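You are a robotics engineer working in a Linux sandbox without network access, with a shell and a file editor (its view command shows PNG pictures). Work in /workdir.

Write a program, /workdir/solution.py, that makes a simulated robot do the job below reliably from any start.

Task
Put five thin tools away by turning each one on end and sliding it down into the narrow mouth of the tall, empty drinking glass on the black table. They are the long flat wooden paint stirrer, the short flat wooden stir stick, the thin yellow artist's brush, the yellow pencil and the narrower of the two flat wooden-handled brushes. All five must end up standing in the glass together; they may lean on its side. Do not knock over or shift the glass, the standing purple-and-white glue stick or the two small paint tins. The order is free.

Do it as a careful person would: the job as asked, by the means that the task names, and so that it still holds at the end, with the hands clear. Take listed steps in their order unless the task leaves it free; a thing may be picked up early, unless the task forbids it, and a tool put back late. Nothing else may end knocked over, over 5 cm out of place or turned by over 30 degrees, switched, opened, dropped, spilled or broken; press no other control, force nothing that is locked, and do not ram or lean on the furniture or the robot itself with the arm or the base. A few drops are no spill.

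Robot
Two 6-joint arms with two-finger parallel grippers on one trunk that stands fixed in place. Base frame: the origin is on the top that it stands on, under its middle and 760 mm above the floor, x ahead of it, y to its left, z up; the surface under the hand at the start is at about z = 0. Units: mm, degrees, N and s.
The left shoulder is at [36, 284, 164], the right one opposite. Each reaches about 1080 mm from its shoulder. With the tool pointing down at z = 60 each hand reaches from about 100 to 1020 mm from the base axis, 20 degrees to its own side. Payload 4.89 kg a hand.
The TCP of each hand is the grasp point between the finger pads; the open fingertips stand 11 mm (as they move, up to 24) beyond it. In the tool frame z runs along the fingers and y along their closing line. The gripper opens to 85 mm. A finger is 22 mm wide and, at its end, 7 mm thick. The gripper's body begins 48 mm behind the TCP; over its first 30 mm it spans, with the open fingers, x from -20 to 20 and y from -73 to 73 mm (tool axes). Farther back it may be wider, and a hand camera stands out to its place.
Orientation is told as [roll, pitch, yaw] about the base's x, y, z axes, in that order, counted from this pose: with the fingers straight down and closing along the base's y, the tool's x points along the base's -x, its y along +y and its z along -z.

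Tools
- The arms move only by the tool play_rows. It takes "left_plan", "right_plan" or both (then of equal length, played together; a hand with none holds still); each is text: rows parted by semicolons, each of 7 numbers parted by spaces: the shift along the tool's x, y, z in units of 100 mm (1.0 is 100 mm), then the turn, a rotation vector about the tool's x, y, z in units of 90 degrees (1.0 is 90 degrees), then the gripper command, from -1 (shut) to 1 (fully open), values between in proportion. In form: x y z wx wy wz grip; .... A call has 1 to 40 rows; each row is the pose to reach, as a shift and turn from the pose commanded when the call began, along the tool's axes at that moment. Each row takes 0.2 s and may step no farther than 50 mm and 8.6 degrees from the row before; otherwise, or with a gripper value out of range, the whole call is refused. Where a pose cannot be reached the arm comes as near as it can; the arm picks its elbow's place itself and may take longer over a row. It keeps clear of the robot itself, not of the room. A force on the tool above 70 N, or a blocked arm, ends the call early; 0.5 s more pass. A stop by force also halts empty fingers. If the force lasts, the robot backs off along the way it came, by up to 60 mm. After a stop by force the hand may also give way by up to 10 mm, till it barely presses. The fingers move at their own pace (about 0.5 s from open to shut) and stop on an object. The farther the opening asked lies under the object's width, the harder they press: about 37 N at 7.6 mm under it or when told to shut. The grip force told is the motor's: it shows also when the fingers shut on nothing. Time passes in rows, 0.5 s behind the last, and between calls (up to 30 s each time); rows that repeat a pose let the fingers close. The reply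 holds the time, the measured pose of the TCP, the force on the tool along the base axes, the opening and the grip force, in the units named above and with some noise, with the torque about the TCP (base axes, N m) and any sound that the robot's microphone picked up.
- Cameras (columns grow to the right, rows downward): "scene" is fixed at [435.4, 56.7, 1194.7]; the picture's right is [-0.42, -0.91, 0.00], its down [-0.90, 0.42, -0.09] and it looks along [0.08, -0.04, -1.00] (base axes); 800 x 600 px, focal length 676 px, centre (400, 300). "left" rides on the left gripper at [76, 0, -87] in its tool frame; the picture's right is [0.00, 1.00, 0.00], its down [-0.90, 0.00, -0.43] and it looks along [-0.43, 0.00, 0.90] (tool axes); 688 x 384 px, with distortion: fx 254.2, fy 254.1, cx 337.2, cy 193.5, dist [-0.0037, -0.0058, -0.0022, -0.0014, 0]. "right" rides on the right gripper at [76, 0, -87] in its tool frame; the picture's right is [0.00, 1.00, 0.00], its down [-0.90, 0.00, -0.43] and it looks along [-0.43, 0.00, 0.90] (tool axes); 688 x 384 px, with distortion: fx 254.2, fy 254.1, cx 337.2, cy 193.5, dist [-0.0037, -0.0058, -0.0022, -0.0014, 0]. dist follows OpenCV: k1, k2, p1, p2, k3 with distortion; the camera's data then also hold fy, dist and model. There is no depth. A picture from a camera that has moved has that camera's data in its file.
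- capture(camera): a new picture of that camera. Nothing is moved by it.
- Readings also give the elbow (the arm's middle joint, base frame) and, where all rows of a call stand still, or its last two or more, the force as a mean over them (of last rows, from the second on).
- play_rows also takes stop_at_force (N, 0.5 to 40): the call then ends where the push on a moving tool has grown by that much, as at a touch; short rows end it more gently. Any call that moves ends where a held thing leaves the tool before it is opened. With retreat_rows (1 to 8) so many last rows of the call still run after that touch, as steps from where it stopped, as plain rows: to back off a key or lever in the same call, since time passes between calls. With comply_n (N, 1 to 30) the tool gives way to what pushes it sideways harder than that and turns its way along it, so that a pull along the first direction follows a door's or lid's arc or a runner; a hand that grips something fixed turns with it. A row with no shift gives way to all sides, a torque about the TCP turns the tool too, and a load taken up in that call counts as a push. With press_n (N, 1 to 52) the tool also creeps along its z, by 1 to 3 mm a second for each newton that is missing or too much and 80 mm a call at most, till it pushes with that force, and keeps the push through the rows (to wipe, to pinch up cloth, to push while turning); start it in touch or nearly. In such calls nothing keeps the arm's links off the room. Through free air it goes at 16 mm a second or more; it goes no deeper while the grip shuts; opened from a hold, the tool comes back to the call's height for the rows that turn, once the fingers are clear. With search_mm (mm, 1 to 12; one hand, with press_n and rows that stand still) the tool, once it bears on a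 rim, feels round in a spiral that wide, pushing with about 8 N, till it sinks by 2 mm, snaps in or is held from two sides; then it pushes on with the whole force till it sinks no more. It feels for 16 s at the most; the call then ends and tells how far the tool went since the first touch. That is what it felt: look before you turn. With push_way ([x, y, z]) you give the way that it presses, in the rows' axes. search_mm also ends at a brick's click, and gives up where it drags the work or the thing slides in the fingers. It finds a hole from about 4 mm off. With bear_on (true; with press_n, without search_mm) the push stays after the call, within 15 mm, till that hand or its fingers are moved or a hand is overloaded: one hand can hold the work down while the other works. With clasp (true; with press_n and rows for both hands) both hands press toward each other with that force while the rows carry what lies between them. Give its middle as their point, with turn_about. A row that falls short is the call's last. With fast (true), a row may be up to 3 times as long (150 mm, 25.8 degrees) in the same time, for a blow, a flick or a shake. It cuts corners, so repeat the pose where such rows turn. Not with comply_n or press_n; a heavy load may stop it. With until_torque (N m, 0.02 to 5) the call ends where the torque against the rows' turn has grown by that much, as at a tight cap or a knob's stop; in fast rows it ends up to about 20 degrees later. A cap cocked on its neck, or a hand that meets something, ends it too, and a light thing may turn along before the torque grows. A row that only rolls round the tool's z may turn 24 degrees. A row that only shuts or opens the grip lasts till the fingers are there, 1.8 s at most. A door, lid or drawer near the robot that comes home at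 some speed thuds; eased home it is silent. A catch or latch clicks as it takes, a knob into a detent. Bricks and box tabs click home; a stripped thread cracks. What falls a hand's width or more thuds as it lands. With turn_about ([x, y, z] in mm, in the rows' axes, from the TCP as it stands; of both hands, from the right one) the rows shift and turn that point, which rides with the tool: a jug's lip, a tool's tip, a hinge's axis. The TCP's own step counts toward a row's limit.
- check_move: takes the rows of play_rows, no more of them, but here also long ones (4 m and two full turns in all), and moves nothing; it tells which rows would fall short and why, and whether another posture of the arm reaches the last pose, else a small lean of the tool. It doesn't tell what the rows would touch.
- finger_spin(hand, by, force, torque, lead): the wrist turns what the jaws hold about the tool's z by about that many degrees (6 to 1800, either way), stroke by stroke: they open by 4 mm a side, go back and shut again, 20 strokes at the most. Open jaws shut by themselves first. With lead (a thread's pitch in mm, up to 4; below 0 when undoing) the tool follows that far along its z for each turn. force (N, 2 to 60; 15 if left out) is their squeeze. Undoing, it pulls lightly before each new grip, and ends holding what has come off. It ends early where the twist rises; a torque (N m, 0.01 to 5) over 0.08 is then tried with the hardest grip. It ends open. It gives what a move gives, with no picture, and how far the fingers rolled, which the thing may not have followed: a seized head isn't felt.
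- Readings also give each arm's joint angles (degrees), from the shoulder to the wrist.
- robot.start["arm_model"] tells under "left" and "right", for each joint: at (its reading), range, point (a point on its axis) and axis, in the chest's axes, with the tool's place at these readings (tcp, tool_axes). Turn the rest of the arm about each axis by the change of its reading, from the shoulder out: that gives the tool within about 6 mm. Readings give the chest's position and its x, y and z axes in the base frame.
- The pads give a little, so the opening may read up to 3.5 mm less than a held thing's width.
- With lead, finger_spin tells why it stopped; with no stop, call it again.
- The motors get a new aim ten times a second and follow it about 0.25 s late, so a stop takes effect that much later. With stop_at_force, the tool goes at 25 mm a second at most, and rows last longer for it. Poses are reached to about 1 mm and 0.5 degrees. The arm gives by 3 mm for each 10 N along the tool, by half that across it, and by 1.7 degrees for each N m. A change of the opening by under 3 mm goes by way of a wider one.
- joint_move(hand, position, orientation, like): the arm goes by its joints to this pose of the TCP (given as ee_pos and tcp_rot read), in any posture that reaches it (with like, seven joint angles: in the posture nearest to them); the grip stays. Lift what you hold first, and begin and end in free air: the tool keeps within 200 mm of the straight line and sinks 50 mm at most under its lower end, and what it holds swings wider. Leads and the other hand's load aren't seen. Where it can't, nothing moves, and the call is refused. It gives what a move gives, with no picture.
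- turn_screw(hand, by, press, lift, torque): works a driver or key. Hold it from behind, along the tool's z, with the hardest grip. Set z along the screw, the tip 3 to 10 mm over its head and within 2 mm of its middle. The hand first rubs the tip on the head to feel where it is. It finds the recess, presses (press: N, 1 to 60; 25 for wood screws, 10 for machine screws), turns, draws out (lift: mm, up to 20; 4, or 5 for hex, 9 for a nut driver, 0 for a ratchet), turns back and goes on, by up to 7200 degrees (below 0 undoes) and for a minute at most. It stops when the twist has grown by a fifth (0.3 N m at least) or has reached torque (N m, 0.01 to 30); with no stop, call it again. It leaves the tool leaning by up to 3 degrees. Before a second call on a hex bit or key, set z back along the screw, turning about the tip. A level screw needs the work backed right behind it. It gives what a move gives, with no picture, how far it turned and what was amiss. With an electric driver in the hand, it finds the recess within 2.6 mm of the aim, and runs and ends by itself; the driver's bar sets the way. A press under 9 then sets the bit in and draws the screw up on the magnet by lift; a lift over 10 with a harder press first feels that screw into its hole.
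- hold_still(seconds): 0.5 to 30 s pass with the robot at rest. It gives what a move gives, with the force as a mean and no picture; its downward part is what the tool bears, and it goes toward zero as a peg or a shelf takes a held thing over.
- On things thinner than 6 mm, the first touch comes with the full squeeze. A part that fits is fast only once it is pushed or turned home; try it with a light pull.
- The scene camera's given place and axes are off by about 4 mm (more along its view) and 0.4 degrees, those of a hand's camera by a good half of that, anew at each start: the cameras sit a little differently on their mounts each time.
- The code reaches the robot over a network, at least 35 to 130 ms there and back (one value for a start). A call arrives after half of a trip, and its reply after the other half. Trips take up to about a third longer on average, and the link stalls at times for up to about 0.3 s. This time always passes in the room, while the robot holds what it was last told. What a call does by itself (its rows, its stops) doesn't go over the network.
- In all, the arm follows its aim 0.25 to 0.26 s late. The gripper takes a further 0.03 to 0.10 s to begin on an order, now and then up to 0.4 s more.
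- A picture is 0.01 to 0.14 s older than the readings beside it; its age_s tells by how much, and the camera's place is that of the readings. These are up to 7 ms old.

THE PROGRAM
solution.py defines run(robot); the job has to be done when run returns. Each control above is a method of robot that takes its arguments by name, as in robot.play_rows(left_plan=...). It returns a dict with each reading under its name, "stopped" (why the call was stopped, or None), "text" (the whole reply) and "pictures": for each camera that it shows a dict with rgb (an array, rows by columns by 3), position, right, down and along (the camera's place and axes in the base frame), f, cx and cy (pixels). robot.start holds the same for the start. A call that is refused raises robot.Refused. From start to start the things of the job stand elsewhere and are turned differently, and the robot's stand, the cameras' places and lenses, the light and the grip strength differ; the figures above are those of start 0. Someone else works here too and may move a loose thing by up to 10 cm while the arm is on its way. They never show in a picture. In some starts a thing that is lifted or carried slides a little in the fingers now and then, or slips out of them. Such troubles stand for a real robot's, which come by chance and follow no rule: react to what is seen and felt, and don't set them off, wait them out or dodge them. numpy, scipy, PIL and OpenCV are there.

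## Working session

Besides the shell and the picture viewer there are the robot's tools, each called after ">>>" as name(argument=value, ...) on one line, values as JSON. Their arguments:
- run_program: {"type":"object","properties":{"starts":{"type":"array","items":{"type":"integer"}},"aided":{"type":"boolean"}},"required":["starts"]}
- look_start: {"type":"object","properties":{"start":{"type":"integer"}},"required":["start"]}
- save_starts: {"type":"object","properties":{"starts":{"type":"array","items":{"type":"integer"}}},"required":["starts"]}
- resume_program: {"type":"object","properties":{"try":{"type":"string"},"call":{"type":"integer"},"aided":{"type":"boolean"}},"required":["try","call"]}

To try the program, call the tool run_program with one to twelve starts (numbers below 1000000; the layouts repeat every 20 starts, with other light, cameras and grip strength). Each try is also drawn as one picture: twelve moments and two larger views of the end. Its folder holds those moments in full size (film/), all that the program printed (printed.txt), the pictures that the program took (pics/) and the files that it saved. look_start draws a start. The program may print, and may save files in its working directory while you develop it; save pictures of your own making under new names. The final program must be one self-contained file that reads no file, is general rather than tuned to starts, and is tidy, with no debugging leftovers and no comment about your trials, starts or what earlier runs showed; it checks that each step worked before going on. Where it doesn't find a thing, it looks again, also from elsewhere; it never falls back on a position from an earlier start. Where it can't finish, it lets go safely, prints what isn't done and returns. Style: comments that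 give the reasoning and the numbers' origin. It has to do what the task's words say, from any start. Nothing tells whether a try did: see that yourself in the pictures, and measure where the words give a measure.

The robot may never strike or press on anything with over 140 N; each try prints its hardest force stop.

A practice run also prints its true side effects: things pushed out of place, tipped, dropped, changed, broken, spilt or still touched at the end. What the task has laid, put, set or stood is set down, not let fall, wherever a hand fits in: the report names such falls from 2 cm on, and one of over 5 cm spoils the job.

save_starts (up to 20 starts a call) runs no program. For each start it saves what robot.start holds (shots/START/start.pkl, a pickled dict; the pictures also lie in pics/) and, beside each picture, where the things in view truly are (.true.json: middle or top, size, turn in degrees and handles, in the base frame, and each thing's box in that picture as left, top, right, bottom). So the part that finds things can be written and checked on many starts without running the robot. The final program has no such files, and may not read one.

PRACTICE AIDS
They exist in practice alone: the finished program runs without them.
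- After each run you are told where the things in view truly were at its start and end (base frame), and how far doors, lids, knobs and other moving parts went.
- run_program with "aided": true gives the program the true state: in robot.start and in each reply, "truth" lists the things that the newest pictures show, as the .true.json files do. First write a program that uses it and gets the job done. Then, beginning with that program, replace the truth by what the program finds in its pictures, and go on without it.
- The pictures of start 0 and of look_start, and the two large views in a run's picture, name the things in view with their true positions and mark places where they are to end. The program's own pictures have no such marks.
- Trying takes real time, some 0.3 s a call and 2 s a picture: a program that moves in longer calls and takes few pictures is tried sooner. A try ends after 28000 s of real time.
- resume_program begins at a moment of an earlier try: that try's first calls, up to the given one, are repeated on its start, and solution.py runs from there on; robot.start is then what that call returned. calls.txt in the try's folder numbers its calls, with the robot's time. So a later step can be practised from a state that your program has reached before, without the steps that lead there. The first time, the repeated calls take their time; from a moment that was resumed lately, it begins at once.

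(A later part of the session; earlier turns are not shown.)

```bash
cd /workdir; cat dev/x1.py; grep -h "EXP\|RESULT" runs/010_*/log.txt runs/011_*/log.txt | cut -c1-170 | head -50; grep -h "shut" runs/014_start1/log.txt runs/014_start19/log.txt | cut -c1-60 | paste - - - | head -12
```

```text
def _run(robot):
    now=robot.start
    job=Job(robot); hand,w,room=job.hand,job.watcher,job.room
    hand._note(now); w._note(now)
    room.round={'stand': [np.array([ 606., -164.])], 'cup': [np.array([586., 370.]), np.array([686., 400.])], 'tin': [np.array([830.,  50.]), np.array([500., 230.])], 'glue': [np.array([964.,  96.])], 'glass':[]}
    room.glass=np.array([614.,76.5])
    hand.asked=20
    job.park(w)
    def true_lie():
        t=_S['truth']['wooden stir stick']; ax=heading(t['yaw']); ax=-ax*np.sign(ax[1])
        return Lie(np.array(t['centre'])*[1,1,0]+UP*1-75*ax,ax)
    lie=Lie([830,125,73],[0,-1,0]); g=Grasp(STICK,lie,90,140,6,6); hand.asked=30
    job.travel(hand,g.above(40)); hand.line(g.above(12)); hand.settle(g.above(12)); hand.line(g.pose); hand.grip(0)
    ih=lie.into(hand.pose); hand.line(shifted(hand.pose,50*UP))
    pose=carrying_pose(ih,Lie([720,250,1],[0,-1,0]))
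    job.travel(hand,shifted(pose,45*UP)); hand.feel(shifted(pose,12*UP),force=2.5,step=5); hand.feel(shifted(pose,0*UP),force=2.5,step=1.5); hand.grip(30)
    hand.line(shifted(hand.pose,50*UP)); hand.look()
    T=lambda:_S['truth']['wooden stir stick']
    for slant,play,mode in [(62,6,'full'),(69,6,'full'),(55,6,'full'),(76,6,'full'),(62,6,'gentle'),(62,2.5,'full'),(62,6,'press'),(90,2.5,'full'),(76,2.5,'gentle'),(90,6,'press_n'),(62,6,'press_n'),(69,2.5,'gentle'),(62,6,'full'),(69,6,'full'),(45,6,'full')]:
        if T()['centre'][2]>4:
            lie=true_lie(); g=Grasp(STICK,lie,90,86,6,5); hand.asked=0
            p=shifted(g.pose,13*UP); hand.line(shifted(p,30*UP+20*lie.across)); hand.line(shifted(p,20*lie.across)); hand.line(shifted(p,-4*lie.across)); hand.line(shifted(p,40*UP)); hand.look()
        lie=true_lie(); g=Grasp(STICK,lie,slant,90,6,play)
        gp=pose_gaps(hand,g.pose,g.opening,room.obstacles(hand))
        LOG('#### try',slant,play,mode,np.round(gp,1),T()['centre'],T()['tilt'])
        if min(gp)<1: continue
        hand.asked=g.opening
        hand.line(g.above(40)); hand.line(g.above(8)); hand.settle(g.above(8))
        t=hand.feel(g.above(-2.5),force=2.5,step=1.0); z0=hand.pose[0][2]
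        if mode=='full': hand.grip(0)
        elif mode=='gentle': hand.grip(14)
        elif mode=='press':
            hand.line(shifted(hand.pose,-2.5*UP)); hand.grip(0)
        elif mode=='press_n':
            hand.play([hand.pose]*5,press_n=10,push_way=list(-UP@hand.pose[1])); hand.asked=0; hand.play([hand.pose]*5,press_n=10,push_way=list(-UP@hand.pose[1]))
        o=hand.opening; hand.look(); LOG('  closed',o,_S['state']['left_finger_force'],'z',z0,hand.pose[0][2],hand.force,T()['centre'],T()['tilt'])
        low=hand.pose
        hand.play([shifted(low,k*UP) for k in (1,3,6,10,10)])
        hand.asked=0; hand.play([hand.pose]*3); hand.look()
        LOG('  squeezed',hand.opening,_S['state']['left_finger_force'],T()['centre'],T()['tilt'], 'OK' if T()['centre'][2]>6 and hand.opening>15 else 'FAIL')
        back=(np.array([720,175,1])-T()['centre'])*[1,1,0]*(hand.opening>1)
        hand.line(shifted(hand.pose,back))
        hand.feel(shifted(low,back),force=2.5,step=1.5); hand.grip(30); hand.line(shifted(hand.pose,40*UP)); hand.look()
 133.0 shut 18.1 18.0 [-0.7  0.3 -0.2]	 198.2 shut 0.0 18.0 [0.6 0.5 3.9]	 221.5 shut 0.0 18.0 [1.1 0.7 5. ]
 263.4 shut 17.6 18.0 [-0.8  0.1  2.4]	 307.8 shut 0.2 18.0 [-0.3  0.4  4.8]	 363.1 shut 0.0 18.0 [0.  0.6 5.1]
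 434.9 shut 0.5 18.0 [-1.  -0.8  5.4]	 458.8 shut 18.1 18.0 [-0.5 -1.2  1.1]	 510.8 shut 17.7 16.35447584221768 [ 0.1 -0.4  0.6]
 578.8 shut 32.0 31.0 [ 0.4 -0.6  3.3]	 662.6 shut 7.6 8.0 [-0.1 -0.5  0.3]	 733.7 shut 9.4 7.9811209789827 [0.1 0.9 3. ]
 835.2 shut 7.8 7.760610919567031 [ 0.7 -0.1 -0.2]	 917.8 shut 25.9 26.0 [ 0.6  0.  -0.3]	 983.5 shut 26.1 26.0 [-0.1  0.   3.9]
1063.0 shut 0.0 18.0 [0.8 1.  2.9]	1089.8 shut 0.2 18.0 [-1.2  1.2  5.8]	1115.9 shut 17.6 18.0 [-0.8  0.5  2.1]
1151.8 shut 0.0 18.0 [1.5 0.5 6.1]	1191.0 shut 0.0 18.0 [0.7 0.5 3. ]	 129.7 shut 18.0 18.0 [0.5 0.5 0.2]
 190.2 shut 17.5 18.0 [-0.9  0.9  1.7]	 242.2 shut 0.1 18.0 [-2.2  0.8  5.8]	 269.4 shut 17.6 18.0 [-0.8  0.9  2.4]
 306.2 shut 0.0 18.0 [-2.9  1.9  7.4]	 348.2 shut 0.1 18.0 [-1.8  0.6  4.1]	 371.8 shut 17.9 18.0 [-1.   0.   1.9]
 407.4 shut 0.0 18.0 [-1.   1.4  6.7]	 442.6 shut 17.6 16.35447584221768 [ 1.   0.2 -0.5]	 477.9 shut 32.2 31.0 [0.5 0.1 3.5]
 560.5 shut 9.2 7.974852160625499 [ 0.6  0.7 -0.3]	 745.5 shut 7.1 7.8 [ 0.6 -0.9  0. ]	 806.0 shut 7.2 7.8 [-0.1  0.3  0.8]
 854.0 shut 7.2 7.760610919567031 [-0.1  1.   1.4]	 939.7 shut 25.7 26.0 [-0.2 -0.3 -0.9]	 991.8 shut 25.9 26.0 [-0.7  0.   3.4]
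```

```bash
cd /workdir && ls && wc -l src/*.py && cat build.py && ls dev runs | head -100
```

```text
build.py
cache
dev
lg.sh
pics
runs
shots
solution.py
src
src_007
start0
tab.py
   63 src/a_geom.py
  160 src/b_view.py
  433 src/c_find.py
  182 src/d_arm.py
  419 src/e_plan.py
  463 src/f_job.py
 1720 total
import glob,sys,re
s=''.join(open(f).read() for f in sorted(glob.glob('/workdir/src/[a-f]_*.py')))
if len(sys.argv)>1 and sys.argv[1]=='final':
    s=''.join(l for l in s.splitlines(True) if not l.rstrip().endswith('#D'))
else:
    s+=open('/workdir/dev/foot.py').read()
    for extra in sys.argv[1:]: s+=open(extra).read()
compile(s,'solution.py','exec')
open('/workdir/solution.py','w').write(s); print(len(s.splitlines()),'lines')
dev:
base0.py
base1.py
cam.py
e1.py
e2.py
e3.py
e4.py
e5.py
e6.py
e7.py
ed.py
fake.py
foot.py
ld.py
mont.py
pk.py
t1.py
t10.py
t2.py
t3.py
t4.py
t5.py
t6.py
t7.py
t8.py
t9.py
x1.py
x2.py
x3.py

runs:
002_start0
003_start0
004_start1
004_start3
004_start5
004_start8
005_start0
005_start1
006_start1
006_start2
006_start3
006_start4
006_start5
006_start6
007_start10
007_start11
007_start12
007_start13
007_start14
007_start15
007_start16
007_start17
007_start5
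007_start7
007_start8
007_start9
008_start13
009_start13
010_start13
011_start13
011_start33
012_start11
012_start12
012_start13
012_start14
012_start15
012_start7
013_start0
013_start14
013_start18
013_start19
013_start2
013_start7
014_start1
014_start18
014_start19
014_start2
014_start7
```

```bash
cd /workdir && cat src/a_*.py src/b_*.py
```

```text
from contextlib import suppress
from functools import partial
from itertools import product

import cv2
import numpy as np
from scipy import ndimage
from scipy.optimize import least_squares
from scipy.spatial.distance import cdist
from scipy.spatial.transform import Rotation

# ---------------------------------------------------------------- geometry
# Lengths are in mm, in the base frame unless a comment says "tool frame". A pose of a hand is
# (position, 3x3 matrix whose columns are the tool's axes).

UP = np.array([0.0, 0.0, 1.0])
HAND_DOWN = np.diag([-1.0, 1.0, -1.0])      # the tool's axes at roll = pitch = yaw = 0


def unit(v):
    v = np.asarray(v, float)
    return v / np.maximum(np.linalg.norm(v, axis=-1, keepdims=True), 1e-9)


def turn(vector):
    """The rotation matrix of a rotation vector (radians)."""
    return cv2.Rodrigues(np.asarray(vector, float))[0]


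def turn_between(a, b):
    """The rotation vector, in the axes a, that takes the axes a to the axes b."""
    return Rotation.from_matrix(a.T @ b).as_rotvec()


def heading(degrees):
    return np.array([np.cos(np.radians(degrees)), np.sin(np.radians(degrees)), 0.0 * degrees])


def bearing(v):
    return np.degrees(np.arctan2(v[1], v[0]))


def hand_axes(yaw, lift=0.0):
    """Fingers down, then raised by `lift` degrees toward the heading `yaw`; the camera trails."""
    return turn(UP * np.radians(yaw)) @ turn([0, -np.radians(lift), 0]) @ HAND_DOWN


def ramp(x, zero, one):
    """A soft threshold: 0 at `zero`, 1 at `one`."""
    return np.clip((x - zero) / (one - zero), 0, 1)


def ball_gap(a, b):
    """The least gap between two sets of balls, each as rows of x, y, z and radius."""
    return float(np.min(cdist(a[:, :3], b[:, :3]) - a[:, 3:] - b[:, 3], initial=999))


def fingertip(opening):
    """How far the fingertips stand beyond the TCP: 11 mm when open, 24 mm when shut, as they
    swing on parallel links 57 mm long."""
    return min(24.0, np.sqrt(57.1 ** 2 - (opening / 2 - 4.9) ** 2) - 32.0)


# ---------------------------------------------------------------- pictures

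class Mount:
    """Where a hand camera sits, in the tool frame: as given, plus what calibrate() finds."""

    PLACE = np.array([75.7, 0.0, -87.0])
    AXES = np.column_stack([[0, 1, 0], unit([-0.902, 0, -0.431]), unit([-0.431, 0, 0.902])])

    def __init__(self):
        self.adjust(np.zeros(6))

    def adjust(self, error):
        """error: a shift, and a turn in mm at 200 mm, so that both weigh alike in a fit."""
        self.error = np.array(error)
        self.place = self.PLACE + error[:3]
        self.axes = self.AXES @ turn(error[3:] / 200)


class View:
    """A hand camera's picture without its distortion, with the hand's pose when it was taken."""

    def __init__(self, picture, hand_pose, opening, mount):
        self.hand_pose, self.mount = hand_pose, mount
        # The given centre counts from the picture's corner, OpenCV from the first pixel's middle.
        self.lens = np.array([[picture["f"], 0, picture["cx"] - 0.5],
                              [0, picture.get("fy", picture["f"]), picture["cy"] - 0.5], [0, 0, 1]])
        height, width = picture["rgb"].shape[:2]
        maps = cv2.initUndistortRectifyMap(self.lens, np.asarray(picture.get("dist", np.zeros(5)), float),
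                                           None, self.lens, (width, height), cv2.CV_32FC1)
        self.rgb = cv2.remap(np.asarray(picture["rgb"], np.uint8)[..., :3], *maps, cv2.INTER_CUBIC,
                             borderMode=cv2.BORDER_REPLICATE)
        # The root of the brightness shows the black table's things as well as the white cloth's.
        self.grey = np.sqrt(self.rgb.mean(2, dtype=np.float32) / 255)
        self.seen = self._unhidden(opening)
        self.blurred, self.sift = {}, None

    @property
    def eye(self):
        return self.hand_pose[0] + self.hand_pose[1] @ self.mount.place

    @property
    def axes(self):
        return self.hand_pose[1] @ self.mount.axes

    def project(self, points):
        """Pixels and depths of points."""
        rays = (points - self.eye) @ (self.axes @ self.lens.T)
        depth = np.maximum(rays[..., 2], 1.0)
        return rays[..., :2] / depth[..., None], depth

    def _unhidden(self, opening):
        """1 where the room shows, 0 on the hand's own fingers, links and palm."""
        seen = np.zeros(self.grey.shape, np.uint8)
        seen[2:-2, 2:-2] = 1
        half, tip = opening / 2, fingertip(opening)
        # Each part is the hull of (half width in x, y, z) in the tool frame, 2 mm too large.
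        parts = ([(12, half - 1, tip + 2), (12, half + 9, tip + 2), (12, half + 17, tip - 10),
                  (12, half - 1, tip - 40), (14, half + 22, tip - 40)],
                 [(20, half + 1, tip - 36), (13, half + 28, tip - 36), (20, half / 2 + 2, -45), (16, 76, -50)],
                 [(14, 0, -52), (14, 40, -52), (14, 0, -58), (14, 40, -58)])
        for part in parts:
            for side in (-1, 1):
                corners = np.array([(s * x, side * y, z) for x, y, z in part for s in (-1, 1)])
                pixels = self.project(self.hand_pose[0] + corners @ self.hand_pose[1].T)[0]
                cv2.fillConvexPoly(seen, cv2.convexHull(np.round(pixels).astype(np.int32)), 0)
        return seen.astype(np.float32)

    def sample(self, image, pixels):
        """Values of an image at pixels of any shape (..., 2); 0 outside of it."""
        flat = pixels.reshape(-1, 2).astype(np.float32)
        padded = np.zeros((-(-len(flat) // 1024) * 1024, 2), np.float32)
        padded[:len(flat)] = np.clip(flat, -9, 9999)
        values = cv2.remap(image, padded.reshape(-1, 1024, 2), None, cv2.INTER_LINEAR)
        return values.reshape(len(padded), -1)[:len(flat)].reshape(pixels.shape[:-1] + image.shape[2:])

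    def colours(self, blur):
        """Per pixel: grey, warmth (yellow against blue), redness (red against green), how far
        it is burnt out, and whether it is seen."""
        if blur not in self.blurred:
            rgb = cv2.GaussianBlur(self.rgb.astype(np.float32), (0, 0), blur)
            total = rgb.sum(2) + 30      # 30 keeps the grain of dark pixels from counting as colour
            tint = np.dstack([rgb @ np.float32([1, 1, -2]), rgb @ np.float32([1, -1, 0])]) / total[..., None]
            # The camera's colour cast is what the black table and the fingers show.
            dark = (total > 70) & (total < 230) & (np.abs(tint[..., 0]) < 0.13)
            if dark.any():
                tint -= np.median(tint[dark], axis=0)
            self.blurred[blur] = np.dstack([np.sqrt(rgb.mean(2) / 255), tint, ramp(rgb[..., 1], 235, 250),
                                            self.seen]).astype(np.float32)
        return self.blurred[blur]

    def features(self):
        """SIFT features: their rays in the camera's axes, and their descriptors."""
        if self.sift is None:
            sift = cv2.SIFT_create(contrastThreshold=0.015, enable_precise_upscale=True)
            points, descriptors = sift.detectAndCompute((self.grey * 255).astype(np.uint8),
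                                                        self.seen.astype(np.uint8))
            sharp = [i for i, p in enumerate(points) if p.size < 8]
            pixels = np.array([points[i].pt + (1,) for i in sharp]).reshape(-1, 3)
            self.sift = pixels @ np.linalg.inv(self.lens).T, descriptors[sharp] if sharp else None
        return self.sift


def calibrate(views, mounts):
    """Finds how the hand cameras sit on their mounts (off by about 2 mm and 0.2 degrees): the
    rays to a feature that two pictures share have to meet."""
    pairs = []
    for i, a in enumerate(views):
        for b in views[:i]:
            (rays_a, of_a), (rays_b, of_b) = a.features(), b.features()
            if min(len(rays_a), len(rays_b)) < 2 or np.linalg.norm(a.eye - b.eye) < 30:
                continue
            good = [m for m, n in cv2.BFMatcher().knnMatch(of_a, of_b, k=2) if m.distance < 0.8 * n.distance]
            if good:
                pairs.append((a, b, rays_a[[m.queryIdx for m in good]], rays_b[[m.trainIdx for m in good]]))
    if not pairs:
        return

    def misses(errors):
        """Sampson's distances, in pixels."""
        for mount, error in zip(mounts, errors.reshape(-1, 6)):
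            mount.adjust(error)
        out = []
        for a, b, rays_a, rays_b in pairs:
            base, in_a, in_b = unit(a.eye - b.eye), rays_a @ a.axes.T, rays_b @ b.axes.T
            line_a, line_b = np.cross(base, in_a), np.cross(base, in_b)
            slope = np.hypot(np.linalg.norm(line_a @ b.axes[:, :2], axis=1),
                             np.linalg.norm(line_b @ a.axes[:, :2], axis=1))
            out.append(a.lens[0, 0] * np.sum(line_a * in_b, 1) / slope)
        return np.concatenate(out)

    errors = np.concatenate([mount.error for mount in mounts])
    for gate in (5.0, 1.5):     # the mounts' errors explain up to 5 px; true matches end within 1.5
        near = np.abs(misses(errors)) < gate
        errors = least_squares(lambda e: np.r_[misses(e)[near], 0.1 * e], errors,
                               loss="cauchy", f_scale=0.4).x
    misses(errors)      # leaves the mounts at the result


class Grid:
    """Cells over the part of the table that the arms reach, indexed [x, y]."""

    def __init__(self, cell, low=(130, -480), high=(1180, 600)):
        self.cell, self.low = cell, np.array(low, float)
        self.shape = tuple(int(n) for n in (np.array(high) - self.low) // cell)
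        self.xy = self.low + cell * np.moveaxis(np.indices(self.shape), 0, -1)

    def warp(self, view, image, z):
        """An image laid onto the level plane at the height z."""
        plane = np.column_stack([[0, self.cell, 0], [self.cell, 0, 0], np.r_[self.low, z] - view.eye])
        return cv2.warpPerspective(image, view.lens @ view.axes.T @ plane, self.shape[::-1],
                                   flags=cv2.INTER_LINEAR | cv2.WARP_INVERSE_MAP)

    def weight(self, view, z):
        """How much a view counts for each cell: not where it is hidden, and less beyond 450 mm,
        where a pixel covers 2 mm and more."""
        away = np.sum((self.xy - view.eye[:2]) ** 2, -1) + (z - view.eye[2]) ** 2
        ahead = (self.xy - view.eye[:2]) @ view.axes[:2, 2] + (z - view.eye[2]) * view.axes[2, 2] > 50
        return (self.warp(view, view.seen, z) * np.minimum(1, 450 ** 2 / away) ** 1.5 * ahead).astype(np.float32)
```

```bash
cd /workdir && cat src/c_*.py
```

```text
# ---------------------------------------------------------------- finding things

def maximise(score, spread, rng, rounds=12, tries=160):
    """The cross-entropy method, starting at zero. score(steps, progress) rates many steps at once."""
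    best, cover = np.zeros(len(spread)), np.diag(np.square(spread, dtype=float))
    for i in range(rounds):
        steps = rng.multivariate_normal(best, cover, tries, method="eigh")
        steps[0] = best
        elite = steps[np.argsort(-score(steps, i / (rounds - 1)))[:tries // 8]]
        cover = 0.3 * cover + 0.7 * (elite - best).T @ (elite - best) / len(elite)
        best = elite.mean(0)
    return best


# Upright round things: the radius and height of the rim that shows them, and the least score that
# counts as finding one (about two thirds of what they give; nothing else gives as much).
ROUND = {"stand": (170, 68, 0.25), "cup": (37, 45, 0.36), "tin": (36, 72, 0.3),
         "glue": (12, 97, 0.33), "glass": (30, 150, 0.2)}


def rim_peaks(views, kind):
    """Places where the edges in all views together lie on a level ring of a round thing's size,
    best first, as (score, xy)."""
    radius, height, least = ROUND[kind]
    grid = Grid(2)
    edges, weights = 0, 1
    for view in views:
        grey = cv2.GaussianBlur(grid.warp(view, view.grey, height), (0, 0), 0.6)
        slope = (cv2.Sobel(grey, cv2.CV_32F, 0, 1) + 1j * cv2.Sobel(grey, cv2.CV_32F, 1, 0)) / 8
        weight = grid.weight(view, height)
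        # Squared, a slope keeps its line but not its sign; 0.012 a cell is the table's own mottling.
        edges = edges + weight * slope ** 2 / (np.abs(slope) ** 2 + 0.012 ** 2)
        weights = weights + weight
    edges = (edges / weights).astype(np.complex64)
    reach = int(radius / grid.cell) + 4
    x, y = np.mgrid[-reach:reach + 1, -reach:reach + 1] * grid.cell
    ring = np.exp(-0.5 * ((np.hypot(x, y) - radius) / 2) ** 2)
    ring = ring / ring.sum() * np.exp(2j * np.arctan2(y, x))
    score = cv2.filter2D(edges.real, -1, ring.real) + cv2.filter2D(edges.imag, -1, ring.imag)
    peaks = np.argwhere((score == ndimage.maximum_filter(score, 25)) & (score > least))
    return sorted(((float(score[x, y]), grid.xy[x, y]) for x, y in peaks), key=lambda p: -p[0])


def find_round_things(views):
    """{kind: [xy, ...]}. Two things cannot share a place, so the plainer kinds are taken first:
    a cup's rim also makes a ring of the glass's size higher up."""
    found = {kind: [] for kind in ROUND}
    for kind in ROUND:
        for _, xy in rim_peaks(views, kind):
            if all(np.linalg.norm(xy - other) > ROUND[kind][0] + ROUND[k][0] - 6
                   for k in ROUND for other in found[k]):
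                found[kind].append(xy)
    return found


def rim_scores(views, centres):
    """For each view and each centre: how plainly the glass's rim shows there. It is a dark ring
    round the mouth, in which the wall mirrors the lighter room."""
    outward = heading(np.arange(0.0, 360, 4)).T
    middles = np.c_[centres, np.full(len(centres), GLASS_HEIGHT - 0.5)][:, None]
    scores = []
    for view in views:
        wall, ring = [view.sample(view.colours(0.6), view.project(middles + radius * outward)[0])
                      for radius in (GLASS_MOUTH, GLASS_MOUTH + 2)]
        darker = wall[..., 0] - ring[..., 0]
        scores.append(np.mean(wall[..., 4] * darker / (np.abs(darker) + 0.03), axis=-1))
    return np.array(scores)


def fit_glass(views, xy, rng):
    """The middle of the glass's mouth near a guess, and its score."""
    xy = xy + maximise(lambda steps, _: rim_scores(views, xy + steps).sum(0), [3, 3], rng, 7, 96)
    return xy, float(rim_scores(views, xy[None]).mean())


# Colours as (warmth, its tolerance, redness, its tolerance, least grey), read off close pictures.
WOOD, PALE_WOOD = (0.16, 0.08, 0.035, 0.035, 0.5), (0.08, 0.06, 0.03, 0.03, 0.45)
YELLOW, ORANGE = (0.50, 0.25, 0.055, 0.04, 0.35), (0.50, 0.25, 0.13, 0.05, 0.35)
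STEEL, BRASS = (-0.04, 0.07, 0.0, 0.03, 0.2), (0.11, 0.09, 0.04, 0.04, 0.35)
BRISTLE, RUBBER = (0.19, 0.09, 0.045, 0.035, 0.35), (0.10, 0.10, 0.13, 0.07, 0.35)
BLEACHED = (0.045, 0.05, 0.01, 0.025, 0.5)


def colour_match(colours, expected):
    """How well pixels of View.colours() fit a colour, 0 to 1. A burnt-out pixel may be any."""
    warmth, warmth_off, redness, redness_off, grey = np.moveaxis(np.asarray(expected, np.float32), -1, 0)
    off = ((colours[..., 1] - warmth) / warmth_off) ** 2 + ((colours[..., 2] - redness) / redness_off) ** 2
    return np.maximum(ramp(colours[..., 0], grey - 0.15, grey) / (1 + off ** 2 / 2), 0.5 * colours[..., 3])


class Tool:
    """A tool's shape. Stations count in mm from its foot, the end that goes into the glass first.
    outline: (station, half width); bands: (last station, colour); solid: the stations that may be
    gripped; thickness: None if round. `upended` is the same tool counted from its other end."""

    def __init__(self, name, outline, bands, solid, thickness=None, reversible=False, upended=None):
        self.name, self.solid, self.flat = name, solid, thickness is not None
        self.outline, self.bands = np.array(outline, float), bands
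        self.length = length = self.outline[-1, 0]
        self.thickness = thickness or 2 * self.outline[:, 1].max()
        self.may_stand = reversible or upended is None
        self.upended = upended or Tool(
            name, [(length - s, w) for s, w in outline[::-1]],
            [(length - s, colour) for s, (_, colour) in zip([0] + [end for end, _ in bands], bands)][::-1],
            (length - solid[1], length - solid[0]), thickness, reversible, self)
        # Where its edges are looked for: at both sides of 26 stations, and across each band's end.
        stations = np.linspace(3, length - 3, 26)
        ends = [(0, bands[0][1], -1)] + [(end, colour, 1) for end, colour in bands] \
            + [(end, after[1], -1) for (end, _), after in zip(bands, bands[1:])]
        edges = [(s, side, 0, self.colour(s), 0.75 / 52) for s in stations for side in (-1, 1)] \
            + [(s, side, way, colour, 0.25 / 3 / len(ends)) for s, colour, way in ends for side in (-0.3, 0, 0.3)]
        self.stations, self.sides, self.ways, self.colours, self.weights = map(np.array, zip(*edges))

    def half_width(self, station):
        return np.interp(station, *self.outline.T)

    def colour(self, station):
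        return next(colour for end, colour in self.bands if station <= end)

    def balls(self, lie):
        """Its body as rows of x, y, z and radius: along the axis and, if flat, along both edges."""
        stations = np.linspace(2, self.length - 2, int(self.length / 3))
        half = self.half_width(stations)
        radius = np.minimum(half, self.thickness / 2)
        return np.vstack([np.c_[lie.at(stations) + side * (half - radius)[:, None] * lie.across, radius]
                          for side in ((-1, -0.4, 0.4, 1) if self.flat else (0,))])


def lolly_outline(length, half):
    end = [(half * (1 - np.cos(a)), half * np.sin(a)) for a in np.radians([15, 40, 65, 90])]
    return [(0, end[0][1])] + end + [(length - s, w) for s, w in end[::-1]] + [(length, end[0][1])]


def chip_brush(name, half, wood):
    return Tool(name, [(0, 3), (2, 4.5), (6, 7.7), (15, 9.2), (35, 10.2), (55, 9.7), (75, 8.2), (90, 7.6),
                       (100, 8.2), (110, 0.65 * half), (120, half - 1), (128, half), (194, half)],
                [(128, wood), (160, STEEL), (194, BRISTLE)], (10, 160), thickness=6)


# Sizes as measured in close pictures. Brushes stand on their handles, which spares the bristles.
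STICK = Tool("stir stick", lolly_outline(150, 9), [(150, WOOD)], (6, 144), thickness=2, reversible=True)
PADDLE = Tool("paint stirrer", lolly_outline(250, 13), [(250, WOOD)], (10, 240), thickness=4, reversible=True)
PENCIL = Tool("pencil", [(0, 3.7), (24, 3.9), (160, 3.9), (172, 0.8)],
              [(10, RUBBER), (23.5, STEEL), (160, YELLOW), (172, WOOD)], (6, 160), reversible=True)
ARTIST_BRUSH = Tool("artist's brush", [(0, 1.4), (40, 3.0), (85, 4), (120, 4), (134, 3.6), (145, 3.3), (180, 4.4)],
                    [(134, ORANGE), (168, BRASS), (180, BRASS)], (50, 168))
NARROW_BRUSH, WIDE_BRUSH = chip_brush("narrow brush", 15.5, PALE_WOOD), chip_brush("wide brush", 24, BLEACHED)

# The glass: 150 mm tall, its floor 14 mm thick, the inner radius 28.5 mm at the mouth and 24 mm
# at the floor.
GLASS_HEIGHT, GLASS_FLOOR, GLASS_MOUTH, GLASS_WELL = 150.0, 14.0, 28.5, 24.0


class Lie:
    """How a tool lies (or many guesses at once): its foot, its axis from the foot up, and the way
    its width runs, which is level unless given."""

    def __init__(self, foot, axis, across=None):
        self.foot, self.axis = np.asarray(foot, float), unit(axis)
        across = np.cross(UP + [1e-6, 0, 0], self.axis) if across is None else across
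        self.across = unit(across - self.axis * np.sum(across * self.axis, -1, keepdims=True))
        self.normal = np.cross(self.axis, self.across)

    def at(self, stations):
        stations = np.asarray(stations, float)
        if self.foot.ndim == 1:
            return self.foot + stations[..., None] * self.axis
        return self.foot[:, None] + stations[..., None] * self.axis[:, None]

    def pick(self, i):
        return Lie(self.foot[i], self.axis[i], self.across[i])

    def off(self, other, length):
        """How far its ends are from those of another lie, at the most."""
        return np.linalg.norm(self.at([0, length]) - other.at([0, length]), axis=-1).max(-1)

    def upended(self, length):
        return Lie(self.at(length), -self.axis, -self.across)

    def stepped(self, steps, length):
        """Moved by steps of (along; foot across, foot normal; head across, head normal; roll in
        degrees)."""
        along, foot_a, foot_n, head_a, head_n, roll = np.moveaxis(steps[..., None], -2, 0)
        foot = self.foot + along * self.axis + foot_a * self.across + foot_n * self.normal
        axis = length * self.axis + (head_a - foot_a) * self.across + (head_n - foot_n) * self.normal
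        return Lie(foot, axis, np.cos(np.radians(roll)) * self.across + np.sin(np.radians(roll)) * self.normal)

    def out_of(self, pose):
        """From the tool frame of a hand at this pose to the base frame."""
        return Lie(pose[0] + pose[1] @ self.foot, pose[1] @ self.axis, pose[1] @ self.across)

    def into(self, pose):
        return self.out_of((-pose[1].T @ pose[0], pose[1].T))


def edge_scores(view, tool, lies, blur):
    """For many lies: how plainly the tool's edges show, with its colour on their inner side, and
    the share of them that is in sight."""
    points, half = lies.at(tool.stations), tool.half_width(tool.stations)
    sideways = unit(np.cross(lies.axis, lies.foot - view.eye))[:, None]
    if tool.flat:
        # Seen face on, its outline is that of the nearer face; seen edge on, that of the nearer edge.
        facing, edge_on = [np.sum(sideways * way[:, None], -1, keepdims=True) for way in (lies.across, lies.normal)]
        for way, size, share in ((lies.normal, tool.thickness / 2, facing), (lies.across, half[:, None], edge_on)):
            toward = np.sign(np.sum((view.eye - lies.foot) * way, -1, keepdims=True)) * way
            points = points + toward[:, None] * size * share ** 16
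        half = half * np.abs(facing[..., 0]) + tool.thickness / 2 * np.abs(edge_on[..., 0])
    pixels, depth = view.project(points)
    to_side = view.project(points + sideways * half[..., None])[0] - pixels
    lengthways = unit(view.project(points + lies.axis[:, None])[0] - pixels)
    gap, width = 0.4 + blur, np.linalg.norm(to_side, axis=-1, keepdims=True)
    side, way = tool.sides[:, None], tool.ways[:, None]
    edge = pixels + side * to_side
    outward = np.where(way == 0, side * unit(to_side), way * lengthways)
    image = view.colours(blur)
    inner = view.sample(image, edge - outward * np.where(way == 0, np.minimum(gap, width), gap))
    outer = view.sample(image, edge + outward * gap)
    # The colour is judged deeper inside, where the background does not bleed in.
    core = view.sample(image, edge - outward * np.where(way == 0, np.minimum(2.5 * gap, width), 2.5 * gap))
    contrast = np.linalg.norm((inner - outer)[..., :3] * [0.7, 1, 1], axis=-1)
    seen = inner[..., 4] * outer[..., 4] * (depth > 30)
    plain = colour_match(core, tool.colours) * contrast / (contrast + 0.08)
    return (plain * seen) @ tool.weights, seen @ tool.weights


def lie_scores(views, tool, lies, blur=0.6):
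    """The mean score over the views; what no view shows earns little."""
    batches = [lies.pick(slice(first, first + 500)) for first in range(0, len(lies.foot), 500)]
    total, seen = sum(np.hstack([edge_scores(view, tool, batch, blur) for batch in batches]) for view in views)
    return total / np.maximum(seen, 0.6 * len(views))


def lie_score(views, tool, lie):
    return float(lie_scores(views, tool, lie.stepped(np.zeros((1, 6)), tool.length))[0]) if views else 0.0


def fit_lie(views, tool, lie, spread, rng, rounds=12, cost=lambda lies: 0):
    """The lie near this one that fits the views best, and its score."""
    def score(steps, progress):
        lies = lie.stepped(steps, tool.length)
        return lie_scores(views, tool, lies, 2.0 if progress < 0.2 else 1.2 if progress < 0.5 else 0.6) - cost(lies)

    best = lie.stepped(maximise(score, spread, rng, rounds), tool.length)
    return best, lie_score(views, tool, best)


def distinct(tool, lies, scores, count, apart):
    """The best-scoring lies whose ends differ by `apart` mm at least."""
    scores, chosen = scores.copy(), []
    while len(chosen) < count and len(scores) and scores.max() > 0.05:
        chosen.append(lies.pick(np.argmax(scores)))
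        scores[lies.off(chosen[-1], tool.length) < apart] = 0
    return chosen


def find_near(views, tool, lie, rng):
    """A lying tool's lie and its score. Its sides alone would also fit if it had been pushed along
    its own length, so all of that line is tried."""
    pushed = lie.stepped(np.outer(np.arange(-100, 101, 2), [1, 0, 0, 0, 0, 0]), tool.length)
    guesses = [lie] + distinct(tool, pushed, lie_scores(views, tool, pushed, 2.0), 1, 0)
    return max((fit_lie(views, tool, guess, [3, 2, 3, 2, 3, 4 * tool.flat], rng) for guess in guesses),
               key=lambda fit: fit[1])


def find_in_fingers(views, tool, in_hand, pose, rng):
    """A held tool's lie and its score. It may have slid between the pads or swung about them, but
    it stays midway between the fingers."""
    def unlikely(lies):
        """An end may be hidden or pale, so without a cost the fit would drift along the sides."""
        return 0.01 * np.abs((lies.at([0, tool.length]) - pose[0]) @ pose[1][:, 1]).sum(1) \
            + 0.003 * np.abs(np.sum((lies.foot - pose[0]) * lies.axis, 1) - in_hand.foot @ in_hand.axis)

    def refined(guess):
        return fit_lie(views, tool, guess, [3, 1, 4, 0.7, 1.5, 0], rng, cost=unlikely)

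    lie, score = refined(in_hand.out_of(pose))
    if score > 0.45:
        return lie, score
    pads = np.array([0, 0, 15.0])
    station = (pads - in_hand.foot) @ in_hand.axis
    swing, slide, lift = np.array(list(product(np.radians(np.arange(-100, 101, 1.5)), range(-32, 33, 4),
                                               range(-8, 9, 4)))).T[..., None]
    axes = np.cos(swing) * in_hand.axis + np.sin(swing) * in_hand.normal
    feet = in_hand.at(station) + lift * np.cross(axes, in_hand.across) + (slide - station) * axes
    guesses = Lie(pose[0] + feet @ pose[1].T, axes @ pose[1].T, pose[1] @ in_hand.across)
    fits = [refined(guess) for guess in distinct(tool, guesses, lie_scores(views, tool, guesses, 2.0), 5, 10)]
    # It is believed to have moved only if that fits clearly better.
    other, other_score = max(fits, key=lambda fit: fit[1], default=(lie, 0))
    return (other, other_score) if other_score > score + 0.05 else (lie, score)


def find_in_glass(views, tool, lie, glass, rng):
    """The best lie of a tool with its foot on the glass's floor, and its score. It is looked for
    near the given lie, and then leaning on every side of the rim."""
    def outside(lies):
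        at_rim = lies.foot + lies.axis * (GLASS_HEIGHT - lies.foot[:, 2:]) / lies.axis[:, 2:]
        return 0.02 * (np.maximum(np.linalg.norm(lies.foot[:, :2] - glass, axis=1) - GLASS_WELL, 0)
                       + np.maximum(np.linalg.norm(at_rim[:, :2] - glass, axis=1) - GLASS_MOUTH, 0)
                       + np.maximum(np.abs(lies.foot[:, 2] - GLASS_FLOOR) - 2, 0))

    def refined(guess):
        return fit_lie(views, tool, guess, [1, 3, 3, 5, 5, 12 * tool.flat], rng, cost=outside)

    fits = [refined(lie)]
    if fits[0][1] < 0.45:
        count = 12000
        feet = np.r_[glass, GLASS_FLOOR] + heading(rng.uniform(0, 360, count)).T * rng.uniform(0, 22, (count, 1))
        leaning = rng.uniform(0, 360, count)
        at_rim = np.r_[glass, GLASS_HEIGHT] + heading(leaning).T * rng.uniform(12, 27, (count, 1))
        guesses = Lie(feet, at_rim - feet, heading(leaning + rng.normal(90, 30, count)).T)
        fits += [refined(guess) for guess in distinct(tool, guesses, lie_scores(views, tool, guesses, 1.2), 4, 10)]
    return max(fits, key=lambda fit: fit[1] + 0.04 * (fit is fits[0]))


def best_views(views, tool, lie, count=5):
    """The views that show most of a lie in most pixels."""
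    def worth(view):
        pixels, depth = view.project(lie.at(np.linspace(0, tool.length, 9)))
        return np.mean(view.sample(view.seen, pixels)) ** 2 / np.linalg.norm(lie.at(tool.length / 2) - view.eye)

    return [view for view in sorted(views, key=worth, reverse=True)[:count] if worth(view) > 0.3 / 900]


class Votes:
    """Where in the room the views agree on a narrow streak of a tool's colour."""

    LEVELS = np.arange(2, 166, 5)

    def __init__(self, views):
        self.grid = Grid(3)
        streaks = []
        for view in views:
            colours = view.colours(0.6)
            warm = colours[..., 1] * ramp(colours[..., 0], 0.3, 0.45)
            # Warmer than the surroundings, and no wider than 31 px: 30 mm seen from 250 mm.
            narrow = cv2.morphologyEx(warm, cv2.MORPH_TOPHAT, np.ones((31, 31), np.uint8))
            streaks.append(np.dstack([ramp(narrow, 0.03, 0.08) * ramp(warm, 0.4, 0.3),
                                      colour_match(colours, YELLOW) * ramp(narrow, 0.1, 0.25),
                                      colour_match(colours, ORANGE) * ramp(narrow, 0.1, 0.25)]).astype(np.float32))
        layers = []
        for z in self.LEVELS:
            weights = [self.grid.weight(view, z)[..., None] for view in views]
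            layers.append(sum(w * self.grid.warp(view, s, z) for view, s, w in zip(views, streaks, weights))
                          / (sum(weights) + 0.7))
        self.votes = np.stack(layers, axis=2)
        self.low, self.cell = np.r_[self.grid.low, self.LEVELS[0]], np.array([3, 3, 5])

    def guesses(self, tool, rng, count=14):
        """Lies along lines through two well-voted cells, the best of them and all different."""
        colours = [colour for _, colour in tool.bands]
        votes = self.votes[..., 1 if YELLOW in colours else 2 if ORANGE in colours else 0]
        # Of each column of cells only the best height counts.
        tops = votes.max(2)
        cells = np.argwhere(tops > 0.3 * tops.max())
        points = self.low + self.cell * np.c_[cells, votes.argmax(2)[tuple(cells.T)]]
        if len(points) < 2:
            return []
        odds = tops[tuple(cells.T)].astype(float) ** 2
        a, b = points.astype(np.float32)[rng.choice(len(points), (2, 600000), p=odds / odds.sum())]
        apart = np.linalg.norm(a - b, axis=1) / tool.length
        a, b = [p[(apart > 0.25) & (apart < 0.9)][:100000] for p in (a, b)]
        lies = Lie(a - unit(b - a) * rng.uniform(0, 0.4 * tool.length, (len(a), 1)), b - a)

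        def mean_votes(stations):
            return sum(ndimage.map_coordinates(votes, ((lies.foot + s * lies.axis - self.low) / self.cell).T,
                                               order=0, mode="nearest") for s in stations) / len(stations)

        stations = [s for s in np.linspace(4, tool.length - 4, 16)
                    if tool.colour(s) in (WOOD, PALE_WOOD, YELLOW, ORANGE, BRISTLE)]
        blank = [s for s in np.linspace(4, tool.length - 4, 16) if tool.colour(s) == STEEL]
        score = mean_votes(stations) - 0.3 * mean_votes([-10, tool.length + 10] + blank)
        return distinct(tool, lies, score, count, 22)


def search_tool(views, votes, tool, rng):
    """The lies of a tool that the views allow, best first, as (score, lie)."""
    found = []
    for lie in votes.guesses(tool, rng):
        near = best_views(views, tool, lie)
        if len(near) >= 2:
            lie, score = fit_lie(near, tool, lie, [7, 3, 4, 3, 4, 0], rng, rounds=7)
            found.append((score, lie, near))
    found = [(lie, near) for _, lie, near in sorted(found, key=lambda f: -f[0])[:4]]
    if tool.flat:       # after a fall it may stand on its edge
        height = tool.outline[:, 1].max()
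        found += [(Lie(np.r_[lie.foot[:2], height], lie.axis * [1, 1, 0], UP), near) for lie, near in found
                  if lie.at(tool.length / 2)[2] < height + 12]
    found = [fit_lie(near, tool, lie, [3, 1.5, 2, 1.5, 2, 0], rng, rounds=8) + (near,) for lie, near in found]
    return sorted(((score, lie) for lie, score, near in found if not is_wide_brush(near, tool, lie, score, rng)),
                  key=lambda f: -f[0])


def is_wide_brush(views, tool, lie, score, rng):
    """The two flat brushes differ in little but the width of the head."""
    return tool is NARROW_BRUSH and fit_lie(views, WIDE_BRUSH, lie, [2, 1, 1, 2, 1, 10], rng, rounds=9)[1] > score


def wide_brush_beside(views, narrow, rng):
    """The wide brush's lie, or None. It matters only where it leaves the fingers little room, so it
    is looked for at both sides of the narrow one, with gaps of 10 to 30 mm."""
    guesses = [narrow.stepped(np.array([0, side * (20 + gap), 0, side * (40 + gap), 0, 0]), WIDE_BRUSH.length)
               for side in (-1, 1) for gap in (10, 30)]
    near = best_views(views, NARROW_BRUSH, narrow)
    lie, score = max((fit_lie(near, WIDE_BRUSH, guess, [6, 5, 3, 5, 5, 12], rng, rounds=14) for guess in guesses),
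                     key=lambda fit: fit[1] * (ball_gap(WIDE_BRUSH.balls(fit[0]), NARROW_BRUSH.balls(narrow)) > -3))
    LOG('wide', round(score, 2), DESC(WIDE_BRUSH, lie), lie.across)  #D
    return lie if score > 0.25 else None


def rested(tool, lie):
    """Its shaded underside makes a tool seem up to 6 mm too high: that near the table, it lies on
    it, unless it stands on its edge."""
    ends = lie.at([0, tool.length])
    if ends[:, 2].mean() > tool.thickness / 2 + 6 or abs(lie.across[2]) > 0.7:
        return lie
    ends[:, 2] = tool.thickness / 2
    return Lie(ends[0], ends[1] - ends[0])


def clutter_map(views):
    """A grid, and for each cell how far from plain table or cloth it looks (0 to 1): edges and
    colour count, and so does being unseen."""
    grid = Grid(3)
    clutter, weights = 0.3, 0.3
    for view in views:
        colours = view.colours(1.2)
        slope = np.hypot(*[cv2.Sobel(colours[..., 0], cv2.CV_32F, x, 1 - x) for x in (0, 1)]) / 8
        marked = np.maximum(ramp(slope, 0.008, 0.02), ramp(np.hypot(colours[..., 1], colours[..., 2]), 0.06, 0.12))
        weight = grid.weight(view, 0)
        clutter, weights = clutter + weight * grid.warp(view, marked.astype(np.float32), 0), weights + weight
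    return grid, ndimage.gaussian_filter(clutter / weights, 3)
```

```bash
cd /workdir && cat src/d_*.py
```

```text
# ---------------------------------------------------------------- the arms

def angle_about(axis, a, b):
    """The turn about an axis that takes the direction a to b (radians)."""
    return np.arctan2(axis @ np.cross(a, b), a @ b - (a @ axis) * (b @ axis))


def shifted(pose, shift):
    return pose[0] + shift, pose[1]


def blend(a, b, share):
    return a[0] + share * (b[0] - a[0]), a[1] @ turn(share * turn_between(a[1], b[1]))


class Chain:
    """One arm's six joints, from the start's arm model. The shoulder, the elbow and the first
    wrist joint turn about parallel axes, which gives the joints of a pose in closed form."""

    USED = [0, 1, 3, 4, 5, 6]       # the model lists seven joints; the third is fixed

    def __init__(self, start, side):
        model = start["arm_model"][side]
        chest = np.array(start["chest axes"], float)
        self.home = np.radians(model["at"])[self.USED]
        self.limits = np.radians(model["range"])[self.USED] + np.radians([6, -6])
        self.points = np.array(model["point"])[self.USED] @ chest + start["chest position"]
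        self.axes = unit(np.array(model["axis"])[self.USED] @ chest)
        self.home_pose = read_pose(start, side)
        self.hand_length = (self.home_pose[0] - self.points[4]) @ self.home_pose[1][:, 2]

    def forward(self, joints):
        """The hand's pose, and the arm's corners from the elbow to the wrist's middle."""
        axes, shift, points = np.eye(3), np.zeros(3), []
        for point, axis, angle in zip(self.points, self.axes, joints - self.home):
            points.append(axes @ point + shift)
            axes = axes @ turn(axis * angle)
            shift = points[-1] - axes @ point
        pose = axes @ self.home_pose[0] + shift, axes @ self.home_pose[1]
        return pose, np.array(points[2:5] + [pose[0] - self.hand_length * pose[1][:, 2]])

    def inverse(self, pose):
        """The joints for a pose in the start's posture, or None where it is out of reach or the
        wrist comes within 20 degrees of folding flat, where small moves take large turns."""
        base, shoulder, elbow, wrist = self.points[:4]
        swivel, hinge, _, _, tilt, roll = self.axes
        home, middle = [p - self.hand_length * axes[:, 2] - base for p, axes in (self.home_pose, pose)]
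        offset = home @ hinge / np.linalg.norm(middle[:2])
        if abs(offset) > 0.9:
            return None
        aside = np.sign(angle_about(swivel, hinge, home)) * np.arccos(offset)
        swivelled = angle_about(swivel, turn(swivel * aside) @ hinge, middle)
        middle, axes = turn(-swivel * swivelled) @ middle, turn(-swivel * swivelled) @ pose[1]
        x_home, _, z_home = self.home_pose[1].T
        pitched = angle_about(hinge, np.cross(hinge, z_home), np.cross(hinge, axes[:, 2]))
        reach = middle + turn(hinge * pitched) @ (wrist - base - home) + base - shoulder
        upper, fore, reach = [v - hinge * (v @ hinge) for v in (elbow - shoulder, wrist - elbow, reach)]
        bend = (reach @ reach - upper @ upper - fore @ fore) / (2 * np.linalg.norm(upper) * np.linalg.norm(fore))
        if abs(bend) > 0.97 or abs(axes[:, 2] @ hinge) > np.cos(np.radians(20)):
            return None
        bent_home = angle_about(hinge, upper, fore)
        bent = np.sign(bent_home) * np.arccos(bend) - bent_home
        raised = angle_about(hinge, upper + turn(hinge * bent) @ fore, reach)
        axes = turn(-hinge * pitched) @ axes
        tilted = angle_about(tilt, z_home, axes[:, 2])
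        rolled = angle_about(roll, x_home, turn(-tilt * tilted) @ axes[:, 0])
        signs = np.r_[1, np.sign(self.axes[1:4] @ hinge), 1, 1]
        joints = self.home + signs * [swivelled, raised, bent, pitched - raised - bent, tilted, rolled]
        centres = self.limits.mean(1)
        joints = centres + (joints - centres + np.pi) % (2 * np.pi) - np.pi
        return joints if np.all((joints > self.limits[:, 0]) & (joints < self.limits[:, 1])) else None


def read_pose(reply, side):
    return (np.array(reply[side + "_ee_pos"], float),
            Rotation.from_euler("xyz", reply[side + "_tcp_rot"], degrees=True).as_matrix() @ HAND_DOWN)


class Setback(Exception):
    """A step did not work; the tool in question gets another try."""


class NoWay(Setback):
    """A move was not begun, as the arm would not reach or not keep clear."""


class Arm:
    """Moves one arm and keeps its latest readings. While it holds a tool, `held` is that tool
    and its lie in the tool frame."""

    def __init__(self, robot, side):
        self.robot, self.side, self.other = robot, side, None
        self.chain, self.mount = Chain(robot.start, side), Mount()
        self.asked, self.held = 85.0, None
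        self.note(robot.start)

    def note(self, reply):
        self.pose = read_pose(reply, self.side)
        self.joints = np.radians(reply[self.side + "_joint angles"])[Chain.USED]
        self.opening = float(reply[self.side + "_opening"])
        self.force = np.array(reply[self.side + "_ft_force"], float)

    @property
    def is_empty(self):
        """Of shut fingers: they read up to 0.3 mm on nothing, and 1.5 on the thinnest tool."""
        return self.opening < 0.8

    def play(self, poses, **options):
        """Goes through poses, a row each. Tells whether it was stopped by a touch or a block."""
        for first in range(0, len(poses), 40):
            place, axes = self.pose
            rows = [np.r_[(p - place) @ axes / 100, turn_between(axes, r) * 2 / np.pi, self.asked / 42.5 - 1]
                    for p, r in poses[first:first + 40]]
            plan = "; ".join(" ".join(f"{value:.5f}" for value in row) for row in rows)
            reply = self.robot.play_rows(**{self.side + "_plan": plan}, **options)
            self.note(reply)
            self.other.note(reply)
            if any(arm.held and arm.is_empty for arm in (self, self.other)):
                raise Setback("it slipped out of the fingers")
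            if reply["stopped"]:
                return True
        return False

    def follow(self, paths):
        """Goes along paths, each a function from 0..1 to a pose, easing into and out of each.
        Rows stay within 42 mm and 7 degrees, a little under what play_rows allows."""
        poses = []
        for path in paths:
            probes = [path(share) for share in np.linspace(0, 1, 21)]
            pace = max(max(np.linalg.norm(a[0] - b[0]) / 42, np.linalg.norm(turn_between(a[1], b[1])) / np.radians(7))
                       for a, b in zip(probes, probes[1:]))
            shares = np.linspace(0, 1, int(1.5 * 20 * pace) + 2)[1:]      # easing peaks at 1.5 times the mean
            poses += [path(s * s * (3 - 2 * s)) for s in shares]
        if self.play(poses + poses[-1:]):
            raise Setback(f"the {self.side} arm was stopped on its way")

    def line(self, *poses):
        """Straight lines through poses."""
        self.follow([partial(blend, a, b) for a, b in zip((self.pose,) + poses, poses)])

    def swing(self, route, goal):
        """Along a route of plan_route(). Between its two places all joints turn evenly."""
        (up, first), (over, last) = route
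        # The model is off by up to 1 mm; blending that out makes the swing end where it should.
        models = [self.chain.forward(joints)[0] for joints in (first, last)]
        misses = [(pose[0] - model[0], model[1].T @ pose[1]) for pose, model in zip((up, over), models)]

        def between(share):
            place, axes = self.chain.forward(first + share * (last - first))[0]
            shift, twist = blend(*misses, share)
            return place + shift, axes @ twist

        self.follow([partial(blend, self.pose, up), between, partial(blend, over, goal)])

    def settle(self, pose):
        """A long move ends up to 3 mm off. Short ones after it bring that down to half a mm; they
        aim a little short, as the joints overshoot when they break loose."""
        for _ in range(4):
            if np.linalg.norm(pose[0] - self.pose[0]) < 0.6 \
                    and np.linalg.norm(turn_between(self.pose[1], pose[1])) < np.radians(0.4):
                break
            self.line(blend(self.pose, pose, 0.65))

    def feel(self, pose, force, step):
        """Toward a pose in rows of `step` mm, until a touch of `force` N. Tells whether it touched."""
        count = int(np.linalg.norm(pose[0] - self.pose[0]) / step) + 1
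        return self.play([blend(self.pose, pose, (i + 1) / count) for i in range(count)], stop_at_force=force)

    def grip(self, opening):
        self.asked = float(np.clip(opening, 0, 85))
        self.play([self.pose] * 3)

    def look(self):
        picture = self.robot.capture(camera=self.side)["pictures"][self.side]
        return View(picture, self.pose, self.opening, self.mount)

    def eye_pose(self, eye, yaw, lift):
        """The hand's pose that puts its camera at `eye`."""
        axes = hand_axes(yaw, lift)
        return np.asarray(eye, float) - axes @ self.mount.place, axes
```

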